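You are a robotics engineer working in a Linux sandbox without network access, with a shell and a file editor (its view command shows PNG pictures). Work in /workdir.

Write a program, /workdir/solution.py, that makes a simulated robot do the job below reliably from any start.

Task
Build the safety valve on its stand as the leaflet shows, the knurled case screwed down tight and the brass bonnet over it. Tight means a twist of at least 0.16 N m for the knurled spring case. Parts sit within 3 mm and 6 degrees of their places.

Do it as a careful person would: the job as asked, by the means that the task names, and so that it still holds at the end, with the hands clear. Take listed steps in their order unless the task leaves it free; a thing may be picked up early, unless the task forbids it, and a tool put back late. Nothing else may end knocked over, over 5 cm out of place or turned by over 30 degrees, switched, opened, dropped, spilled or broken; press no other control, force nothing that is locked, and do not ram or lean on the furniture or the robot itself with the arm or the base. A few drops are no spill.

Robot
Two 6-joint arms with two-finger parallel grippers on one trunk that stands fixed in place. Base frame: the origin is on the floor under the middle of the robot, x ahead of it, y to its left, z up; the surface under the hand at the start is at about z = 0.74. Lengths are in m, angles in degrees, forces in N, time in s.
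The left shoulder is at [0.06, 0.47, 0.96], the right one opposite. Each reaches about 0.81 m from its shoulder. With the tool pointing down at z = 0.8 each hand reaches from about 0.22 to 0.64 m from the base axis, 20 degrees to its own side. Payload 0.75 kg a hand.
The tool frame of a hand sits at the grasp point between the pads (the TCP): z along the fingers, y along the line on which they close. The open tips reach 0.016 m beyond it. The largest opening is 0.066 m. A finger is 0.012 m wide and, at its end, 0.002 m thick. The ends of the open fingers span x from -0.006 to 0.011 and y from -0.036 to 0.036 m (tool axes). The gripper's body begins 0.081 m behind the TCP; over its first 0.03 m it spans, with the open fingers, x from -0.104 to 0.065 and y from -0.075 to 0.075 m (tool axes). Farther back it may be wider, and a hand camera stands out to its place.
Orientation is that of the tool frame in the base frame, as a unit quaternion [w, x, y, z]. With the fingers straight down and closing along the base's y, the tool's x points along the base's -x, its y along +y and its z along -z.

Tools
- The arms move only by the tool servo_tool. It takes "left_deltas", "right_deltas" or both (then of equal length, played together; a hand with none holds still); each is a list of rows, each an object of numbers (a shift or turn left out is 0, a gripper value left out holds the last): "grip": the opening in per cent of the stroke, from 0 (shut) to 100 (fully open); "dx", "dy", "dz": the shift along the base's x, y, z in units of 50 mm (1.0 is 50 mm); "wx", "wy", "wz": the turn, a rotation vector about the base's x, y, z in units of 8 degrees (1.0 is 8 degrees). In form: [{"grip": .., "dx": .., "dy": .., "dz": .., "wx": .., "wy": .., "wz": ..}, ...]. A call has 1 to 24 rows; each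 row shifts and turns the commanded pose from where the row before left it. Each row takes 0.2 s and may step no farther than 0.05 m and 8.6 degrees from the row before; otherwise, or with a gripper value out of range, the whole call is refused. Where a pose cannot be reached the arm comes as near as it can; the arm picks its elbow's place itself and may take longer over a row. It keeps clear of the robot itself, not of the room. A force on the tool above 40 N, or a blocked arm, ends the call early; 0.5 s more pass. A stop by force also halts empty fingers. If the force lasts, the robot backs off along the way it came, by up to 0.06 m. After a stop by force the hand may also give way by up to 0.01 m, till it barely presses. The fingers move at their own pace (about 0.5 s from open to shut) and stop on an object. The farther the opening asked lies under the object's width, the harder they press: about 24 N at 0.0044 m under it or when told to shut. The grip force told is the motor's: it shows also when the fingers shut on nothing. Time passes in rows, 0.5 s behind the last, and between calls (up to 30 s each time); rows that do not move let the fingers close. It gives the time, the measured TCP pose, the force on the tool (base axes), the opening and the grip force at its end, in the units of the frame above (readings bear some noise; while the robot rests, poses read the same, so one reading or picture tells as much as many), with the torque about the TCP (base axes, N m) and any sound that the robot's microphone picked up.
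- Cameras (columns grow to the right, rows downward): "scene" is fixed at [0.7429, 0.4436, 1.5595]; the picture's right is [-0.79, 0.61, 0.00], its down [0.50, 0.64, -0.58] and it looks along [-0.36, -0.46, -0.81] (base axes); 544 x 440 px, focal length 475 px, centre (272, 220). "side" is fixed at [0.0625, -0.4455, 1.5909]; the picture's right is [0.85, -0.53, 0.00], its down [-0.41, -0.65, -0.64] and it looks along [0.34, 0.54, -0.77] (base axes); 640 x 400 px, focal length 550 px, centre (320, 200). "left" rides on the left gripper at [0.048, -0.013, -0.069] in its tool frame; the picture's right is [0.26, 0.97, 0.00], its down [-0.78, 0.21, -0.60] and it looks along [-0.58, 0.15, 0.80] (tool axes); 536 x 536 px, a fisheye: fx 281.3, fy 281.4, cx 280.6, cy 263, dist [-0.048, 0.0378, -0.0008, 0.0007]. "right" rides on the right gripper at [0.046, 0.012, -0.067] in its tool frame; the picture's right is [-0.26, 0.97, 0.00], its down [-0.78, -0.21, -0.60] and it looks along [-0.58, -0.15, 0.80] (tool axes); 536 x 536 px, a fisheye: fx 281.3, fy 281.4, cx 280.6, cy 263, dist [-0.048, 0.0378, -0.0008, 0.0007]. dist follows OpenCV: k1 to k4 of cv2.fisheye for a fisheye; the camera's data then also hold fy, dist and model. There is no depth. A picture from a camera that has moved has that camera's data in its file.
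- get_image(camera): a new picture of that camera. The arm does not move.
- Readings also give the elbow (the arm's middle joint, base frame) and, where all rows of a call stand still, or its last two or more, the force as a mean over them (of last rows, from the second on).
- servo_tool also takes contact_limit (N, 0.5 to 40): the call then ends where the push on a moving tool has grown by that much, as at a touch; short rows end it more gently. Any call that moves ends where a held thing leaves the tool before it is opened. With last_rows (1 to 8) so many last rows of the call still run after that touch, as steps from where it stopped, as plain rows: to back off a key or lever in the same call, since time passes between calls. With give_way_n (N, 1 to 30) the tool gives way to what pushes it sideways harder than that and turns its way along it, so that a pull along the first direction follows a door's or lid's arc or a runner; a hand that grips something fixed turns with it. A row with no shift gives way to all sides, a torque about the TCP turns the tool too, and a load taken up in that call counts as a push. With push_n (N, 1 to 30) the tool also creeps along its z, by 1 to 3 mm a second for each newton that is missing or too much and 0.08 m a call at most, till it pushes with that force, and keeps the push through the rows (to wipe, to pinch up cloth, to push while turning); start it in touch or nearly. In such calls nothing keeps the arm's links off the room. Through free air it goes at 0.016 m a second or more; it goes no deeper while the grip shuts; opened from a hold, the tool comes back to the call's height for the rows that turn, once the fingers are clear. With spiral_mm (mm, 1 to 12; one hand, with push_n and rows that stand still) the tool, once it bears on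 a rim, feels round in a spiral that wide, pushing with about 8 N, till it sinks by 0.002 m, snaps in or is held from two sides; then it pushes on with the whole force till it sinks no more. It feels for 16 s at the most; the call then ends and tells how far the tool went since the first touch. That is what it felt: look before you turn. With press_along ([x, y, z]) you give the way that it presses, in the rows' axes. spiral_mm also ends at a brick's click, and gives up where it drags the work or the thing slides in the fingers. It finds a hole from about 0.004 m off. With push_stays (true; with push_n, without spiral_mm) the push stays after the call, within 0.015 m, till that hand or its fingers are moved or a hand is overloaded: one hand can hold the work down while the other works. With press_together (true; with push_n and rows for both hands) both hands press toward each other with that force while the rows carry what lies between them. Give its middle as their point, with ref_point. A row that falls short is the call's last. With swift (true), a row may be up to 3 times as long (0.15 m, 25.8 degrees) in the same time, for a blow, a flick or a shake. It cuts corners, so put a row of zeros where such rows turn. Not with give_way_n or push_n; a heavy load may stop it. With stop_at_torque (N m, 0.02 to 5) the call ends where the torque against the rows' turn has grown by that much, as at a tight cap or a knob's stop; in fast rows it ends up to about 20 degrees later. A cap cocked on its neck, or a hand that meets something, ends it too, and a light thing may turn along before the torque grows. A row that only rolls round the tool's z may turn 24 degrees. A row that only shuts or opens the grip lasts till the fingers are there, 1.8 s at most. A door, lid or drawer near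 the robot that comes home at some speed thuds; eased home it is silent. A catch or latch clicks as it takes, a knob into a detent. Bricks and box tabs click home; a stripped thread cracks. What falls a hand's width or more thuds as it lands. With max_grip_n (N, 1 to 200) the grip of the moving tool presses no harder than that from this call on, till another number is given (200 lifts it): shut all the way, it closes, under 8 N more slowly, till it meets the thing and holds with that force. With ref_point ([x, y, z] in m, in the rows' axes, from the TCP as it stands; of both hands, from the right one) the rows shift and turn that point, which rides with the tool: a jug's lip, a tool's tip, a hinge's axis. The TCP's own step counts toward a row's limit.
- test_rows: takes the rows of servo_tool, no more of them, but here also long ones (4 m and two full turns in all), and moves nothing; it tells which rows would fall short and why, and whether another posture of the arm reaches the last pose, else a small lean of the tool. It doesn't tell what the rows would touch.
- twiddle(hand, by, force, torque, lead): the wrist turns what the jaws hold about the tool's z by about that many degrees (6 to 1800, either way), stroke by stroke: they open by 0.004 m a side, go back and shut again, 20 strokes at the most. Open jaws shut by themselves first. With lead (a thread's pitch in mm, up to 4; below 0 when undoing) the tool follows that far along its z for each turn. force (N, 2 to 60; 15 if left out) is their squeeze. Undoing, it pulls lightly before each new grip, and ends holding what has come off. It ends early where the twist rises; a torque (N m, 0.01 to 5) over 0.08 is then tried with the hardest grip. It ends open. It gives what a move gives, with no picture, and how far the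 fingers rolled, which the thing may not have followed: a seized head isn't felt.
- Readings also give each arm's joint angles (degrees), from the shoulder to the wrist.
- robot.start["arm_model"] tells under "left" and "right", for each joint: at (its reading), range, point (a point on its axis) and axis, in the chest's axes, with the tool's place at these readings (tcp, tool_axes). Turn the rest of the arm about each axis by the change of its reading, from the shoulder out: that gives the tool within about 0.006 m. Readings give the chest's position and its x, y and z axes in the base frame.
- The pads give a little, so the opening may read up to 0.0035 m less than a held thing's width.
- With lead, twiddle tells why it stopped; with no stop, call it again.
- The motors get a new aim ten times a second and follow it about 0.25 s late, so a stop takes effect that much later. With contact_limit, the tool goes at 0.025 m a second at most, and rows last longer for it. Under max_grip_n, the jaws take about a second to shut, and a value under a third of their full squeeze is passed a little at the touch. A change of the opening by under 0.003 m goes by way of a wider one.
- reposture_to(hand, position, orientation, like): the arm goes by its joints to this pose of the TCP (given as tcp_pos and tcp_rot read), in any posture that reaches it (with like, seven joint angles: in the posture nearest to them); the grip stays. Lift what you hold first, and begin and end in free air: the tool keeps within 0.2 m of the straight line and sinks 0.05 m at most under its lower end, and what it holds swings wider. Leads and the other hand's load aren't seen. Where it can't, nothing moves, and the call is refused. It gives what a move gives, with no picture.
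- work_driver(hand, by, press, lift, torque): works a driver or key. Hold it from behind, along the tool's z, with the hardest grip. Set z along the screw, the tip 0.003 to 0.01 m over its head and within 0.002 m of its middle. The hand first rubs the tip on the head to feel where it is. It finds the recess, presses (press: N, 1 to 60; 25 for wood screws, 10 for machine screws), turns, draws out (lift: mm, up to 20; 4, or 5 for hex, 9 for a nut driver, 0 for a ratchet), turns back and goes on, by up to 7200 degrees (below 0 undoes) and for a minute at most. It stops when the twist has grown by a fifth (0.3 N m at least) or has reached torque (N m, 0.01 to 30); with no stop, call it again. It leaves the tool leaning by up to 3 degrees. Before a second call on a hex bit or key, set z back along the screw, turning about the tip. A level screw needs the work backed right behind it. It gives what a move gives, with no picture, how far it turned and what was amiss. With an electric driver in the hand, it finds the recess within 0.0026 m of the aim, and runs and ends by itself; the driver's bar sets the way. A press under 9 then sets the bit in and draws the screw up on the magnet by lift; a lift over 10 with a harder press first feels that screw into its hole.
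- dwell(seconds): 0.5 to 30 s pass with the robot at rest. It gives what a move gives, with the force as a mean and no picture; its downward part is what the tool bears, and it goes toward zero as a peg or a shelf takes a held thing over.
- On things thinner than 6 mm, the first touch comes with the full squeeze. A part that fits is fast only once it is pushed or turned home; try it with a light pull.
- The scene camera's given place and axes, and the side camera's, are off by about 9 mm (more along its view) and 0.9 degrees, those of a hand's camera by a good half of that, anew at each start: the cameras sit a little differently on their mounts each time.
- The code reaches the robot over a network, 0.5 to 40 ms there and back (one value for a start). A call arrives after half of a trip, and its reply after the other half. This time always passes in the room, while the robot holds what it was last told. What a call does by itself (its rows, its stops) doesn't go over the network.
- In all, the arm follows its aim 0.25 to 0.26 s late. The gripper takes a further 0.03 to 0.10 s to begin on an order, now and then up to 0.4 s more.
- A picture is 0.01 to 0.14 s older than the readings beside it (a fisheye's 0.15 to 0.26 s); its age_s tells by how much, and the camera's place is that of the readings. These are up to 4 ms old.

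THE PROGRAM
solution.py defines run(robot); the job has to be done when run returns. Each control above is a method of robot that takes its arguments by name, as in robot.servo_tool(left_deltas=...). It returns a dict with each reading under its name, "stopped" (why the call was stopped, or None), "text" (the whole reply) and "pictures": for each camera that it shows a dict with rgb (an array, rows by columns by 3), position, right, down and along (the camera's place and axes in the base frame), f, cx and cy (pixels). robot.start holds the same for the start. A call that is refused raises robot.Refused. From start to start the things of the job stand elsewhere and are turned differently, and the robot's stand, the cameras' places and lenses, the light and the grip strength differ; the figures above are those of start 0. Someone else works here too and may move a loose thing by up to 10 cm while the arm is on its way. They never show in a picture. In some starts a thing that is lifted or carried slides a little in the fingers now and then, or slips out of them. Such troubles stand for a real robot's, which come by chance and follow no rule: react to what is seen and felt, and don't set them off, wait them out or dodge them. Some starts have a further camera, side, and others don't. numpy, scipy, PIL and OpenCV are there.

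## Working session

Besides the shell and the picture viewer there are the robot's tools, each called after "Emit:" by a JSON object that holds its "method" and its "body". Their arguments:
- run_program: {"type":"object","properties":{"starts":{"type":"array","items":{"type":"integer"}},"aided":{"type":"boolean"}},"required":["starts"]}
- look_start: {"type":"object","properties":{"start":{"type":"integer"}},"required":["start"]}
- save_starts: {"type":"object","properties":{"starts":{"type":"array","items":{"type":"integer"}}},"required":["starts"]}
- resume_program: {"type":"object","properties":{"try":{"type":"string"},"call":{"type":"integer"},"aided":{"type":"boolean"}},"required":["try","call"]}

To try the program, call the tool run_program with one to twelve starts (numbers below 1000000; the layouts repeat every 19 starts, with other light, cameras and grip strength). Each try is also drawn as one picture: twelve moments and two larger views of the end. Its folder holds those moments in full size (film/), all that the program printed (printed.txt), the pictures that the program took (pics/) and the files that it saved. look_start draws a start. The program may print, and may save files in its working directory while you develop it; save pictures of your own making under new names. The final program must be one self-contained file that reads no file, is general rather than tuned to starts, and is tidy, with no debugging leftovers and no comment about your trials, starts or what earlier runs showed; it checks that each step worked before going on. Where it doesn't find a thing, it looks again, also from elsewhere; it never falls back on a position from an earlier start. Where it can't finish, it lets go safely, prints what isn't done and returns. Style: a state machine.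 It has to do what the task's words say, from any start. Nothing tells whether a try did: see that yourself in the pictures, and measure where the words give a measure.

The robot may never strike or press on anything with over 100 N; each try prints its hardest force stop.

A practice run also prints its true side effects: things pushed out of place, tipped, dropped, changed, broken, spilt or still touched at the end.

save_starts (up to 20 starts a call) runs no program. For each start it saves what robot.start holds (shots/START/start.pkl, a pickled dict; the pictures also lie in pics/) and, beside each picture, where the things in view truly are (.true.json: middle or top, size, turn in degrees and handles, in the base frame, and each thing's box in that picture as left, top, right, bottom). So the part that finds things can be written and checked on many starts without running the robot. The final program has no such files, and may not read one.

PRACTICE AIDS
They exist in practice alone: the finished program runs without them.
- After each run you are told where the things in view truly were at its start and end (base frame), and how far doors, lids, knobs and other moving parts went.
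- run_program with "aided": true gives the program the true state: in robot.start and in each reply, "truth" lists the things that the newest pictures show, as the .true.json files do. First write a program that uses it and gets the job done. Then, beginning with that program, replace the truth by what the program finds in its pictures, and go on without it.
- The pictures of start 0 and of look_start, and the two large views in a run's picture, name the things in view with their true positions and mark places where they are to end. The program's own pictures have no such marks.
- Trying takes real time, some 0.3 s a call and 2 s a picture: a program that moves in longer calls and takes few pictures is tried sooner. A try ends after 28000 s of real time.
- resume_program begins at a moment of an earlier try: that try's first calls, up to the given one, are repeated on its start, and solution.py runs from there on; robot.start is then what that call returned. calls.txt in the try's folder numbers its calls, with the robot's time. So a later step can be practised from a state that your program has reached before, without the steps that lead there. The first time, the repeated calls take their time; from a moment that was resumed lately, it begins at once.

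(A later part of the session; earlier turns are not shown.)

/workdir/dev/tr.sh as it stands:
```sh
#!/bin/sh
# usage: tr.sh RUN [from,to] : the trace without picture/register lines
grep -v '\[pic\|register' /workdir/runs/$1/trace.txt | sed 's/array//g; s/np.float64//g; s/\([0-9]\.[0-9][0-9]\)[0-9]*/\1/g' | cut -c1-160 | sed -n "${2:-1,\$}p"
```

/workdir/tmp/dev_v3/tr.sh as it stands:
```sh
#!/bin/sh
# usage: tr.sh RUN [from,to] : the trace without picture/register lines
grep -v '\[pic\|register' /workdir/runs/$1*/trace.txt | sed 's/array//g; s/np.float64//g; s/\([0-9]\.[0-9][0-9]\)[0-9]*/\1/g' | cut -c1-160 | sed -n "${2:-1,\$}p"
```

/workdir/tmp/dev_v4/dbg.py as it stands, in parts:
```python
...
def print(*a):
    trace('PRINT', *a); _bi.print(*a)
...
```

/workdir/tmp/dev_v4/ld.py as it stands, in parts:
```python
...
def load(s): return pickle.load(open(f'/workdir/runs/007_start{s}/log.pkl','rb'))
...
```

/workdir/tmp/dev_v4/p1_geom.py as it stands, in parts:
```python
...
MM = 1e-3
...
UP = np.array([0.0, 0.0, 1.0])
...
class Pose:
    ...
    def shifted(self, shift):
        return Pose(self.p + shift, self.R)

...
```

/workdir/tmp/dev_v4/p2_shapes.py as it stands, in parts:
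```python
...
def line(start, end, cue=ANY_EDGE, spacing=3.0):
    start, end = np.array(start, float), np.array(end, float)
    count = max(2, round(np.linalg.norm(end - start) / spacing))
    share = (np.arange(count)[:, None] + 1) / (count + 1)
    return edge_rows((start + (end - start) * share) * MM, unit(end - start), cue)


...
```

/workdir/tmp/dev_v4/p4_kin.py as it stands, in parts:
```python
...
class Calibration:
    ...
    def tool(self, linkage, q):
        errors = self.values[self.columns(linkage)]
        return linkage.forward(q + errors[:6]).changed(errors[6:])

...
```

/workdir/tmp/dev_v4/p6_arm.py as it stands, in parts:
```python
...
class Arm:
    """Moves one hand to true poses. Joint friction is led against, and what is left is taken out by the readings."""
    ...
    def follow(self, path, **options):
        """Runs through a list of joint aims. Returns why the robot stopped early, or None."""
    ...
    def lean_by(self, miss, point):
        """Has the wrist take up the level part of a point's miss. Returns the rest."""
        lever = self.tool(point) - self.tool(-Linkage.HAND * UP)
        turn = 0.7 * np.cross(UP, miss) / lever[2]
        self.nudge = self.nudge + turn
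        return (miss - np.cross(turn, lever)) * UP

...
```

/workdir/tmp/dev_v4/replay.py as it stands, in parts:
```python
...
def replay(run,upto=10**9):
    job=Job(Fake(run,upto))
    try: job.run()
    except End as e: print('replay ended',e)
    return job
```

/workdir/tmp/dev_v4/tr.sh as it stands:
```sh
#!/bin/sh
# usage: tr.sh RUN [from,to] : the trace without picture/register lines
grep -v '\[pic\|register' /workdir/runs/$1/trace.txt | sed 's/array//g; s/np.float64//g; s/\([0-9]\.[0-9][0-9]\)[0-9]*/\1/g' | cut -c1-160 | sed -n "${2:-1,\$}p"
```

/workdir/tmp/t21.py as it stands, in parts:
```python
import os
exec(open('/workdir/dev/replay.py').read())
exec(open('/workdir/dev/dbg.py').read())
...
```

View /workdir/runs/022_start8/film.png

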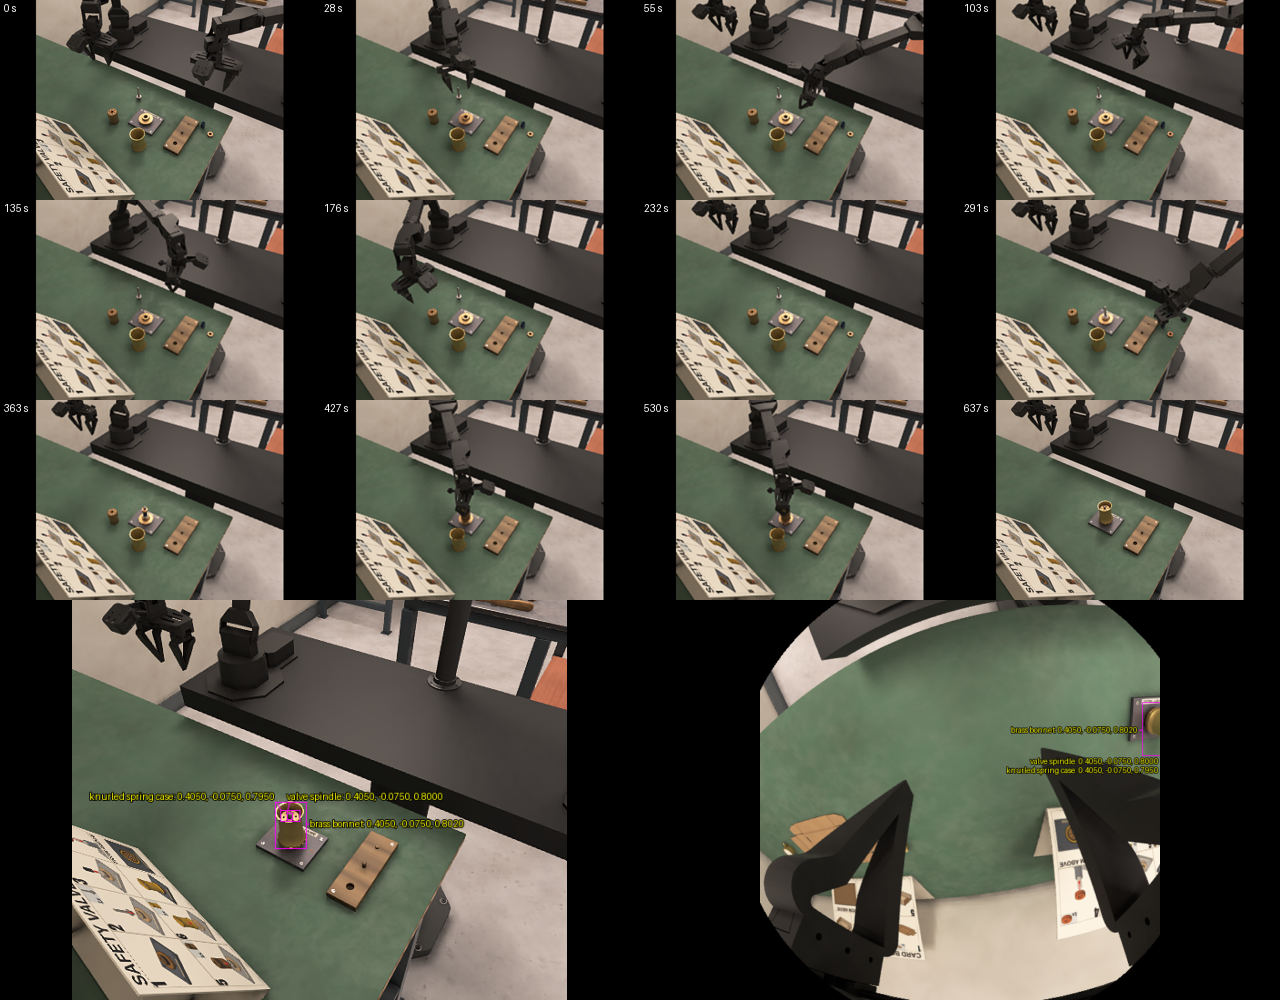

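```bash
cd /workdir; cat dev/calls.py; python3 dev/calls.py 022_start14 right 262 292 bonnet; python3 dev/calls.py 022_start8 right 350 366 bonnet;  python3 dev/calls.py 022_start7 right 276 290 bonnet
```

```text
# usage: calls.py RUN side a b [thing]
exec(open('/workdir/dev/lib.py').read())
run,side,a,b=sys.argv[1],sys.argv[2],int(sys.argv[3]),int(sys.argv[4]);name=sys.argv[5] if len(sys.argv)>5 else None
st,L=pickle.load(open(glob.glob(f'/workdir/runs/{run}/log.pkl')[0],'rb'));base=pickle.load(open(f'/workdir/runs/{run}/states.pkl','rb'))[0][0]
for i,(n,kw,r) in enumerate(L,1+base):
    if not a<=i<=b: continue
    rows=kw.get(side+'_deltas',[]);T=[(t['centre'],t['tilt']) for t in r.get('truth',[]) if name and t['name'].endswith(name)] if n=='get_image' else ''
    snd=[l for l in r['text'].split('\n') if 'sound' in l or 'heard' in l]
    if side+'_tcp_pos' in r: print(i,n[:5],len(rows),rows[0].get('grip','') if rows else '',f't{r["t"]:.1f}',np.array(r[side+'_tcp_pos'])*1e3,'w',r[side+'_gripper_width'],r[side+'_gripper_force'],r[side+'_wrist_force'],(r['stopped'] or '')[:40],T,*snd)
    else: print(i,n,T)
262 servo 4  t443.3 [488.9 -47.5 828.9] w 0.0655 0.1 [-1.0, -1.2, 0.4]  
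263 servo 4  t444.6 [489.4 -47.  814.8] w 0.0655 0.1 [0.4, 1.2, 1.6]  
264 servo 4  t445.9 [488.9 -47.7 799. ] w 0.0655 0.0 [1.2, 0.0, 1.8]  
265 servo 2  t446.9 [488.8 -47.6 791.9] w 0.0655 0.1 [0.2, 0.8, 1.9]  
266 servo 2  t447.8 [489.3 -47.3 786. ] w 0.0655 0.0 [0.4, 0.3, 0.5]  
267 servo 1 0.0 t449.2 [488.  -48.7 784.1] w 0.0477 32.9 [-0.9, 0.1, 4.5]  
268 servo 10  t451.8 [486.  -49.9 884.7] w 0.0477 32.9 [0.8, 1.5, -5.7]  
269 dwell 0  t452.8 [486.1 -49.9 885.3] w 0.0477 32.9 [0.1, 0.7, -5.7]  
270 get_image [([0.485, -0.049, 0.88], 1)]
271 servo 7  t454.9 [358.6 -24.1 899.5] w 0.0477 33.4 [2.6, 4.3, -4.0]  
272 dwell 0  t455.9 [358.1 -24.6 899.3] w 0.0477 33.0 [3.5, 4.6, -3.6]  
273 get_image [([0.357, -0.024, 0.894], 1)]
274 servo 4  t458.1 [355.5 -26.3 884.2] w 0.0477 33.1 [0.3, 1.0, -1.9]  
275 servo 4  t459.4 [355.6 -26.2 867.8] w 0.0477 33.1 [-0.1, 1.3, -2.3]  
276 servo 3  t460.5 [354.4 -26.9 897.1] w 0.0477 33.3 [-0.2, -0.7, -6.0]  
277 dwell 0  t461.5 [354.6 -27.2 897.9] w 0.0477 33.3 [1.4, 1.8, -4.4]  
278 get_image [([0.353, -0.026, 0.892], 0)]
279 servo 6  t463.5 [357.8 -27.8 898.1] w 0.0477 32.5 [-2.2, -3.5, -3.5]  
280 dwell 0  t464.5 [357.8 -27.7 898.1] w 0.0477 33.1 [-1.2, -2.6, -2.9]  
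281 get_image [([0.357, -0.026, 0.893], 1)]
282 servo 4  t466.2 [356.5 -24.9 882.9] w 0.0477 33.3 [-0.6, 0.3, -1.9]  
283 servo 1  t467.1 [355.6 -26.1 874.5] w 0.0477 32.8 [0.0, -0.2, -1.3]  
284 servo 1  t467.8 [355.  -26.9 873.8] w 0.0477 32.8 [-0.2, -1.1, -3.3]  
285 servo 1  t468.5 [356.5 -25.5 874. ] w 0.0477 32.7 [1.8, 1.9, -3.1]  
286 servo 1  t469.2 [355.3 -27.3 873.4] w 0.0477 33.3 [0.3, 0.4, -3.8]  
287 servo 1  t470.0 [356.3 -26.6 873.6] w 0.0477 33.2 [-0.4, 1.4, -3.6]  
288 servo 3  t471.4 [355.7 -27.  861.3] w 0.0477 32.7 [-0.5, -0.4, -2.4]  
289 servo 3  t472.5 [356.6 -25.9 849.4] w 0.0477 33.3 [-0.5, 1.0, -1.4]  
290 servo 3  t473.6 [355.7 -27.  833.5] w 0.0477 33.0 [-0.5, -0.8, -2.1]  
291 servo 3  t474.8 [356.2 -26.3 820.3] w 0.0477 32.7 [0.7, 0.4, -1.8]  
292 servo 3  t475.9 [356.1 -26.5 808.2] w 0.0477 32.7 [-0.1, -0.7, 4.1]  
350 servo 1 0.0 t599.0 [519.1 -37.9 784.1] w 0.0478 32.4 [0.8, 1.5, 1.7]  
351 servo 10  t601.5 [518.3 -37.9 882.6] w 0.0478 31.6 [0.8, -0.2, -5.0]  
352 dwell 0  t602.5 [518.1 -37.6 883.7] w 0.0478 32.0 [0.0, 1.1, -5.5]  
353 get_image [([0.517, -0.033, 0.878], 1)]
354 servo 10  t605.3 [409.8 -80.7 903.1] w 0.0478 32.7 [2.4, 3.9, -4.3]  
355 dwell 0  t606.4 [409.4 -81.  902.8] w 0.0478 31.9 [3.6, 3.6, -3.5]  
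356 get_image [([0.408, -0.076, 0.897], 0)]
357 servo 4  t608.7 [406.9 -81.8 884.2] w 0.0478 32.0 [0.1, 0.3, -1.6]  
358 servo 1  t609.4 [405.2 -81.7 882.4] w 0.0478 32.0 [-0.6, -1.1, -3.0]  
359 servo 1  t610.1 [405.5 -81.9 882.4] w 0.0478 31.9 [-0.8, -1.4, -3.6]  
360 servo 1  t610.8 [406.4 -80.4 883.7] w 0.0478 32.1 [-0.8, -2.1, -3.5]  
361 servo 4  t612.4 [408.6 -79.4 868.2] w 0.0478 31.9 [0.7, -0.3, -2.3]  
362 servo 3  t613.6 [408.5 -79.4 897. ] w 0.0479 31.2 [0.5, 0.0, -5.4]  
363 dwell 0  t614.6 [408.3 -79.2 897.5] w 0.0479 31.5 [0.5, 0.2, -4.7]  
364 get_image [([0.406, -0.074, 0.888], 0)]
365 servo 8  t617.0 [405.8 -77.3 905.3] w 0.0479 31.1 [-3.6, -2.9, -3.2]  
366 dwell 0  t618.0 [405.9 -77.2 905.3] w 0.0479 31.7 [-4.0, -1.7, -3.0]  
276 dwell 0  t439.4 [ 571.6 -102.5  882.5] w 0.048 24.1 [-0.4, -0.6, -4.9]  
277 get_image [([0.575, -0.106, 0.877], 1)]
278 servo 6  t441.3 [447.9  82.6 894.3] w 0.048 24.0 [-4.9, -7.6, -3.5]  
279 dwell 0  t442.4 [448.2  82.9 895. ] w 0.048 23.9 [-4.9, -6.2, -3.9]  
280 get_image [([0.451, 0.08, 0.89], 1)]
281 servo 4  t444.8 [452.5  75.6 867. ] w 0.048 23.9 [3.0, 3.8, -2.7]  
282 servo 1  t445.5 [452.4  76.3 868.4] w 0.048 24.4 [1.8, 2.5, -4.0]  
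283 servo 1  t446.2 [452.8  76.8 868.9] w 0.048 24.0 [-0.4, -1.9, -3.8]  
284 servo 1  t447.0 [451.8  77.7 869.3] w 0.048 23.9 [-0.1, -0.2, -4.2]  
285 servo 4  t448.8 [452.3  76.9 858.2] w 0.048 24.4 [-3.4, -4.2, -2.9]  
286 servo 3  t450.0 [453.   78.2 855.5] w 0.048 23.6 [-1.7, -1.2, -2.0]  
287 servo 5  t451.5 [456.1  76.8 893. ] w 0.048 23.9 [0.3, 0.0, -4.3]  
288 dwell 0  t452.5 [456.2  77.1 894. ] w 0.048 23.6 [3.3, 2.7, -4.9]  
289 get_image [([0.46, 0.074, 0.889], 1)]
290 servo 7  t454.7 [451.8  79.  902.9] w 0.048 23.9 [-4.2, -6.9, -3.3]  
```

```bash
cd /workdir; cat dev/replay.py dev/lib.py; grep -c . runs/022_start7/trace.txt; for r in 021_start4 021_start13 021_start1; do dev/tr.sh $r | grep -B3 "did not go home"; done
```

```text
exec(open('/workdir/dev/lib.py').read())
class End(BaseException): pass
class Fake:
    class Refused(Exception): pass
    def __init__(s,run,upto=10**9):
        s.start,s.log=pickle.load(open(glob.glob(f'/workdir/runs/{run}*/log.pkl')[0],'rb'));s.i=0;s.upto=min(upto,len(s.log))
    def __getattr__(s,name):
        def call(**kw):
            if s.i>=s.upto or s.log[s.i][0]!=name: raise End(f'{s.i} {name}')
            s.i+=1
            return s.log[s.i-1][2]
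        return call
def replay(run,upto=10**9):
    job=Job(Fake(run,upto))
    try: job.run()
    except End as e: print('replay ended',e)
    return job
import glob,pickle,sys,time,json
def trace(*a): print(*(f'{x:.2f}' if isinstance(x,float) else x for x in a))
for _f in sorted(glob.glob('/workdir/dev/p[0-9]*.py')): exec(compile(open(_f).read(),_f,'exec'))
np.set_printoptions(precision=2,suppress=True,linewidth=170)
def load(s): return pickle.load(open(f'/workdir/runs/007_start{s}/log.pkl','rb'))
def read_pose(r,h):
    q=r[h+'_tcp_rot'];return Pose(r[h+'_tcp_pos'],Rotation.from_quat(list(q[1:])+[q[0]]).as_matrix())
def overlay(sight,items,sc=1.5,crop=None):
    v=sight.view
    im=cv2.resize(np.clip(v.image[...,::-1]*255,0,255).astype('u1'),None,fx=sc,fy=sc,interpolation=cv2.INTER_CUBIC)
    for body,place in items:
        place=sight.to_camera@place;P=place(body.outline(place.inv.p)[:,:3]);P=P[sight.sees(P)]
        for u in v.pixels(P): cv2.circle(im,tuple((((u+.5)*sc-.5)*16).astype(int)),10,(255,0,255),-1,cv2.LINE_AA,4)
    if crop is not None:
        c,r=crop;c=(np.array(c)*sc).astype(int)+r;im=cv2.copyMakeBorder(im,r,r,r,r,0)[max(0,c[1]-r):c[1]+r,max(0,c[0]-r):c[0]+r]
    return im
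def tile(ims,cols,out='/workdir/tmp/a.png'):
    H=max(i.shape[0] for i in ims);W=max(i.shape[1] for i in ims);o=np.zeros(((len(ims)+cols-1)//cols*H,cols*W,3),'u1')
    for k,i in enumerate(ims): o[k//cols*H:k//cols*H+i.shape[0],k%cols*W:k%cols*W+i.shape[1]]=i
    cv2.imwrite(out,o)
import io
def states(run,n=200):
    S=pickle.load(open(glob.glob(f'/workdir/runs/{run}*/states.pkl')[0],'rb'))
    class U(pickle.Unpickler):
        def persistent_load(s,k): return None if k in('robot','big','reply') else globals()[k]
    return [(n,name,U(io.BytesIO(d)).load()) for n,name,d in S[:n]]
234
== insert call 195 spring t=283 cpu=32
centred False [ 1.27  1.99 56.28] [ 0.19 -0.19  0.  ]
seated [ 1.27  1.99 56.28] [1.1, 2.5, 0.5] 16.00
PRINT insert: the spring did not go home
hold 0.92 [-0.06  0.03  0.05] [-0.15 -0.16  0.01] width 7.70
centred False [ 0.68  1.63 14.74] [ 0.05 -0.42  0.  ]
seated [ 0.68  1.63 14.74] [1.1, 0.1, -1.2] 7.70
PRINT insert: the spindle did not go home
--
== insert call 166 collar t=233 cpu=29
centred False [ 0.44  1.16 29.35] [0.35 0.07 0.  ]
seated [ 0.44  1.16 29.35] [2.0, 2.3, -1.3] 21.30
PRINT insert: the collar did not go home
hold 0.92 [ 0.04 -0.05 -0.07] [ 0.    0.05 -0.  ] width 39.20
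centred False [ 0.52 -1.63 13.67] [-0.48  0.34  0.  ]
seated [ 0.52 -1.63 13.67] [0.4, -1.8, -2.7] 39.20
PRINT insert: the spring case did not go home
```

```bash
cd /workdir; cat > tmp/rl.py <<'EOF'
exec(open('/workdir/dev/replay.py').read())
def trace(*a): pass
rec=[]
def lower(self, target, point, heights, limit=14):
    first=True
    for height in heights:
        stop = target.shifted(height * UP)
        if height > 0.01 and (self.tool(point) - stop(point))[2] < 3 * MM:
            continue
        f0=self.reply[self.side+'_wrist_force'][2]; z0=self.tool(point)[2]; q0=self.q.copy(); a0=self.led.copy(); w0=self.way.copy()
        stopped = self.follow(self.line(stop, 5 * MM), contact_limit=limit)
        miss = stop(point) - self.tool(point)
        rec.append(dict(run=sys.argv[1],call=self.robot.i,first=first,h=height,miss=miss,f0=f0,f1=self.reply[self.side+'_wrist_force'][2],step=stop(point)[2]-z0,stopped=stopped,q=self.q,dq=self.q-q0,da=self.led-a0,w0=w0,w1=self.way.copy(),err=self.led-self.q,fn=sys._getframe(1).f_code.co_name))
        first=False
        if stopped or miss[2] < -5 * MM:
            break
        if height >= 0:
            self.offset = self.offset + 0.75 * np.r_[miss if np.hypot(*miss[:2]) > 2.5 * MM else self.lean_by(miss, point), 0, 0, 0]
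    return (self.tool(point) - target(point))[2]
Arm.lower=lower
replay(sys.argv[1])
pickle.dump(rec,open(f'/workdir/tmp/rl_{sys.argv[1]}.pkl','wb'))
EOF
time (for s in 7 8 9; do python3 tmp/rl.py 022_start$s; done & for s in 10 11 14; do python3 tmp/rl.py 022_start$s; done; wait)
```

```text
insert: the bonnet did not go home
The valve is built; the case holds 0.27 N m.
The valve is built; the case holds 0.25 N m.
insert: the bonnet did not go home
The valve is built; the case holds 0.24 N m.
The valve is built; the case holds 0.26 N m.
approach: the spring is not where it was
The valve is built; the case holds 0.26 N m.
insert: the bonnet did not go home
The valve is built; the case holds 0.23 N m.
real	3m7.873s
user	6m3.212s
sys	0m3.877s
```

```bash
cd /workdir; cat > tmp/rl2.py <<'EOF'
import pickle,glob,numpy as np
np.set_printoptions(precision=1,suppress=True,linewidth=200)
R=[r for f in sorted(glob.glob('tmp/rl_022*.pkl')) for r in pickle.load(open(f,'rb'))]
D=np.pi/180
for first in (True,False):
    m=np.array([r['miss'] for r in R if r['first']==first and r['h']>=0])*1e3
    print(first,len(m),m.mean(0),m.std(0),np.percentile(m[:,2],[1,5,25,50,75,95,99]))
for r in R:
    if abs(r['miss'][2])>0.0045 or r['stopped']:
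        print(r['run'][4:],r['call'],r['fn'],'F' if r['first'] else ' ',f"h{r['h']*1e3:.0f} step{r['step']*1e3:.0f}",r['miss']*1e3,'f',r['f0'],r['f1'],'q',r['q'][1:3]/D,'da',r['da'][1:3]/D,'dq',r['dq'][1:3]/D,'w',r['w0'][1:3],r['w1'][1:3],'err',r['err'][1:3]/D,(r['stopped'] or '')[:20])
print('final presses')
for r in R:
    if r['h']<0: print(r['run'][4:],r['call'],r['fn'],r['miss']*1e3,r['f0'],r['f1'])
EOF
python3 tmp/rl2.py
```

```text
True 158 [-0.  -0.   0.1] [0.9 0.9 2.3] [-5.4 -3.9 -1.   0.2  1.   3.   9. ]
False 189 [0.2 0.1 0. ] [0.7 0.7 1.2] [-2.2 -1.4 -0.6 -0.1  0.5  1.8  2.7]
start11 170 insert F h70 step-18 [-1.3  0.6 -4.8] f -3.2 -1.0 q [27.1 89. ] da [1.1 1.5] dq [0.6 1.6] w [-1.  1.] [1. 1.] err [-0.5  0.2] 
start14 105 insert F h47 step-12 [2.5 0.5 9.8] f 0.0 1.5 q [44.8 62.2] da [1.6 1.3] dq [1.3 1.8] w [ 0.1 -0.1] [1. 1.] err [-0.1 -0.9] 
start14 274 insert F h71 step-20 [ 0.5  0.1 -5. ] f -3.6 -1.9 q [33.8 74.7] da [0.8 2.6] dq [-0.1  3.2] w [-1.  1.] [1. 1.] err [-1.1  1.5] 
start14 275 insert F h54 step-22 [ 0.4 -0.1 -5.7] f -1.9 -2.3 q [34.8 76.2] da [1.2 1.3] dq [1.  1.5] w [1. 1.] [1. 1.] err [-0.9  1.3] 
start7 77 insert F h-3 step-18 [-1.7  1.3 -5.3] f -1.5 8.7 q [45.7 68.6] da [1.7 0.7] dq [1.1 0.5] w [0. 0.] [1. 1.] err [ 0.3 -0.5] 
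start7 178 insert F h-3 step-17 [-1.1  0.9 -6.2] f -0.3 5.0 q [36.7 92.9] da [2.  0.3] dq [1.3 0.4] w [0.5 0.5] [1. 1.] err [ 0.1 -0.5] 
start7 281 insert F h71 step-16 [-0.2  2.9 12. ] f -3.9 -2.7 q [53.9 45.4] da [-0.5  4.2] dq [-0.1  5.5] w [ 1. -1.] [1. 1.] err [-2. -1.] 
start7 286 insert   h40 step-10 [-1.3 -1.  -7.6] f -2.9 -2.0 q [53.9 48.1] da [0.6 1. ] dq [0.  0.7] w [1. 1.] [1. 1.] err [-0.6 -0.8] 
start7 294 insert   h66 step-8 [0.6 1.2 5.8] f -2.3 -2.0 q [57.9 37.4] da [0.1 1.1] dq [0.1 2.4] w [1. 1.] [1. 1.] err [-0.9 -1.9] 
start8 180 insert F h47 step-15 [0.1 0.6 7.8] f -0.3 0.1 q [53.2 48.1] da [1.2 2.4] dq [1.1 2.4] w [ 0.5 -0.6] [1. 1.] err [-0.2 -0.6] 
start8 215 insert F h17 step-16 [ 0.3 -1.7  8.4] f -0.1 0.1 q [53.5 48.5] da [1.3 2.2] dq [0.7 3.2] w [ 0.1 -0.1] [1. 1.] err [-0.3 -0.6] 
start8 357 insert F h71 step-24 [-0.1  1.  -5.2] f -3.5 -1.6 q [25.8 90.2] da [1.7 1.6] dq [0.8 2.6] w [-1.  1.] [1. 1.] err [-0.5  0.4] 
start8 361 insert F h54 step-22 [-1.8 -2.1 -6.2] f -3.5 -2.3 q [27.5 90.8] da [1.5 1.1] dq [1.5 0.8] w [0.2 0.1] [1. 1.] err [-0.7  0.8] 
start9 80 insert F h-3 step-20 [-0.9 -1.1 -4.5] f -0.3 7.2 q [39.3 81.8] da [1.9 0.6] dq [1.5 0.6] w [0.3 0.2] [1. 1.] err [ 0.1 -0.1] 
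start9 194 insert F h70 step-18 [-0.7 -0.8 -4.9] f -3.2 -1.3 q [27.6 89.6] da [1.2 1.3] dq [0.9 1.2] w [-1.  1.] [1. 1.] err [-0.7  0.2] 
final presses
start10 68 insert [-0.5  0.6 -3.9] 0.3 4.7
start10 102 insert [-0.5 -0.  -3.1] 1.2 8.5
start10 130 insert [-0.9  0.3 -3.8] 1.7 6.8
start10 169 insert [ 0.1  0.1 -2.9] -2.3 6.2
start10 283 insert [-1.  -0.8 -3.5] -3.2 4.7
start11 69 insert [ 0.1 -0.2 -3.6] 0.9 7.6
start11 106 insert [-0.   0.1 -1.8] 1.3 6.9
start11 140 insert [-0.6  0.5 -3.7] 1.4 6.3
start11 179 insert [-0.  -0.1 -3.3] -3.1 5.8
start11 291 insert [-0.8  0.6 -1.4] -2.0 1.1
start14 73 insert [ 3.7  7.2 -1.5] 1.4 0.6
start14 108 insert [-0.6  0.6 -1.5] 0.6 2.4
start14 140 insert [ 0.7  0.  -3.7] 0.9 6.0
start14 177 insert [ 0.3  0.2 -3. ] -0.9 6.0
start14 292 insert [ 0.2 -0.  -3.1] -1.8 4.1
start7 77 insert [-1.7  1.3 -5.3] -1.5 8.7
start7 112 insert [-0.6  0.  -3.3] 1.3 3.3
start7 140 insert [ 0.3 -0.2 -3.7] 1.3 6.3
start7 178 insert [-1.1  0.9 -6.2] -0.3 5.0
start7 304 insert [-0.1 -0.  -3.4] -1.9 0.6
start8 151 insert [-0.1 -0.4 -3.8] -0.2 8.1
start8 183 insert [-0.5  0.6 -3. ] 0.2 4.3
start8 216 insert [-0.3  0.9 -3.8] 0.1 7.2
start8 255 insert [ 0.5  0.6 -2.8] -1.3 4.9
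start8 374 insert [ 0.1 -0.7 -3. ] -2.0 3.2
start9 80 insert [-0.9 -1.1 -4.5] -0.3 7.2
start9 132 insert [-0.2 -0.1 -2.6] 1.2 8.2
start9 166 insert [-0.5  0.9 -3.5] 1.8 4.6
start9 201 insert [-0.1  0.2 -3.3] -0.9 6.0
start9 307 insert [ 0.1 -0.1 -4. ] -2.8 2.1
```

```bash
cd /workdir; dev/tr.sh 022_start14 | awk '/plan spindle/{f=1} /plan spring/{f=0} f' | cut -c1-170;  python3 dev/calls.py 022_start14 right 62 80 spindle
```

```text
plan spindle right [ 0.  0. -1.] 33 27.00 [44.27 40.6  82.58  1.02 56.98  2.72] goal [355.6  -23.82 800.  ] [0. 0. 1.]
remeasure spindle 0.82 67 0.82 [0.19 0.17 0.09] 0.06
remeasure bonnet 0.86 149 0.86 [ 0.97  1.19 -1.83] 0.14
remeasure spring case 0.57 86 0.57 [-2.39 -0.5   0.45] 0.07
remeasure spindle 0.84 68 0.84 [-0.03 -0.04  0.  ] 0.01
descend -3.09 [ 0.91 -1.34 59.92]
remeasure spindle 0.84 71 0.84 [-0.33 -0.2  -0.04] 0.07
remeasure bonnet 0.80 104 0.80 [ 1.27  1.4  -1.85] 0.07
remeasure spring case 0.61 76 0.61 [-2.51 -0.67  0.44] 0.08
remeasure spindle 0.83 70 0.83 [-0.  0.  0.] 0.01
descend 2.66 [ 1.12 -1.16 59.66]
descend 0.51 [-0.47 -0.48  0.51]
take [1.87 0.04 6.2 ] [-0.  0. -1.] width 7.60 9.00 32.70
hold 0.78 [ 0.01 -0.47  0.38] [0.82 0.49 0.01] width 7.60
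== carry call 60 spindle t=119 cpu=59
hold 0.81 [ 0.6   0.28 -0.01] [-0.65 -0.36 -0.01] width 7.60
== insert call 63 spindle t=122 cpu=59
hold 0.79 [ 2.21 -0.15 27.19] [13.17  0.1   1.56] width 7.70
centred True [ 0.17 -0.13 -1.91] [-1.72  1.18  0.  ]
seated [-3.66 -7.16 -1.53] [-2.4, -4.0, 0.6] 7.70
== inspect call 76 spindle t=137 cpu=59
inspect spindle 0.91 (([ 0.07, -0.19,  0.26]), (0.09))
== plan call 79 spring t=141 cpu=59
plan direct 0.58
62 dwell 0  t121.5 [357.  -24.4 895.5] w 0.0076 33.1 [-2.6, -3.5, 0.3]  
63 get_image [([0.355, -0.026, 0.887], 1)]
64 servo 4  t123.1 [357.8 -23.1 882.3] w 0.0076 32.6 [-0.4, 0.5, 0.8]  
65 servo 4  t124.6 [356.9 -23.8 865. ] w 0.0076 32.6 [0.1, 0.2, 1.0]  
66 servo 4  t125.9 [357.4 -23.5 849. ] w 0.0076 33.4 [0.2, 0.3, 0.9]  
67 servo 4  t127.2 [356.7 -24.2 833.3] w 0.0077 32.7 [-0.1, 0.6, 1.2]  
68 dwell 0  t128.2 [356.7 -24.4 832.7] w 0.0077 32.6 [1.0, 0.0, 5.9]  
69 get_image [([0.355, -0.025, 0.8], 0)]
70 servo 1  t129.1 [356.7 -24.5 832.7] w 0.0077 33.1 [2.0, 4.0, 3.5]  
71 servo 1  t129.8 [355.3 -26.3 832.9] w 0.0077 32.9 [2.2, 3.0, 3.0]  
72 servo 1  t130.6 [354.8 -27.7 833.2] w 0.0077 33.0 [1.0, 1.3, 1.4]  
73 servo 10  t133.1 [358.8 -20.2 832.5] w 0.0077 32.7 [-2.4, -4.0, 0.6]  
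74 servo 1 40.90909090909091 t134.4 [358.9 -20.1 832.6] w 0.0269 0.2 [0.2, 1.4, 0.6]  
75 servo 4  t135.7 [359.6 -19.9 870.1] w 0.0269 0.0 [-1.4, -1.0, -1.0]  
76 servo 1 100.0 t136.7 [361.  -18.1 880.9] w 0.0657 0.0 [-3.3, -4.5, -0.4]  
77 servo 16  t140.4 [337.4 -52.8 888. ] w 0.0657 0.3 [2.0, 2.3, -1.4]  
78 dwell 0  t141.4 [337.3 -53.1 887.9] w 0.0657 0.0 [1.5, 2.6, -0.8]  
79 get_image [([0.355, -0.025, 0.8], 0)]
80 servo 14  t145.7 [ 299.6 -447.6 1010.2] w 0.0657 0.0 [1.1, -0.4, 1.0]  
```

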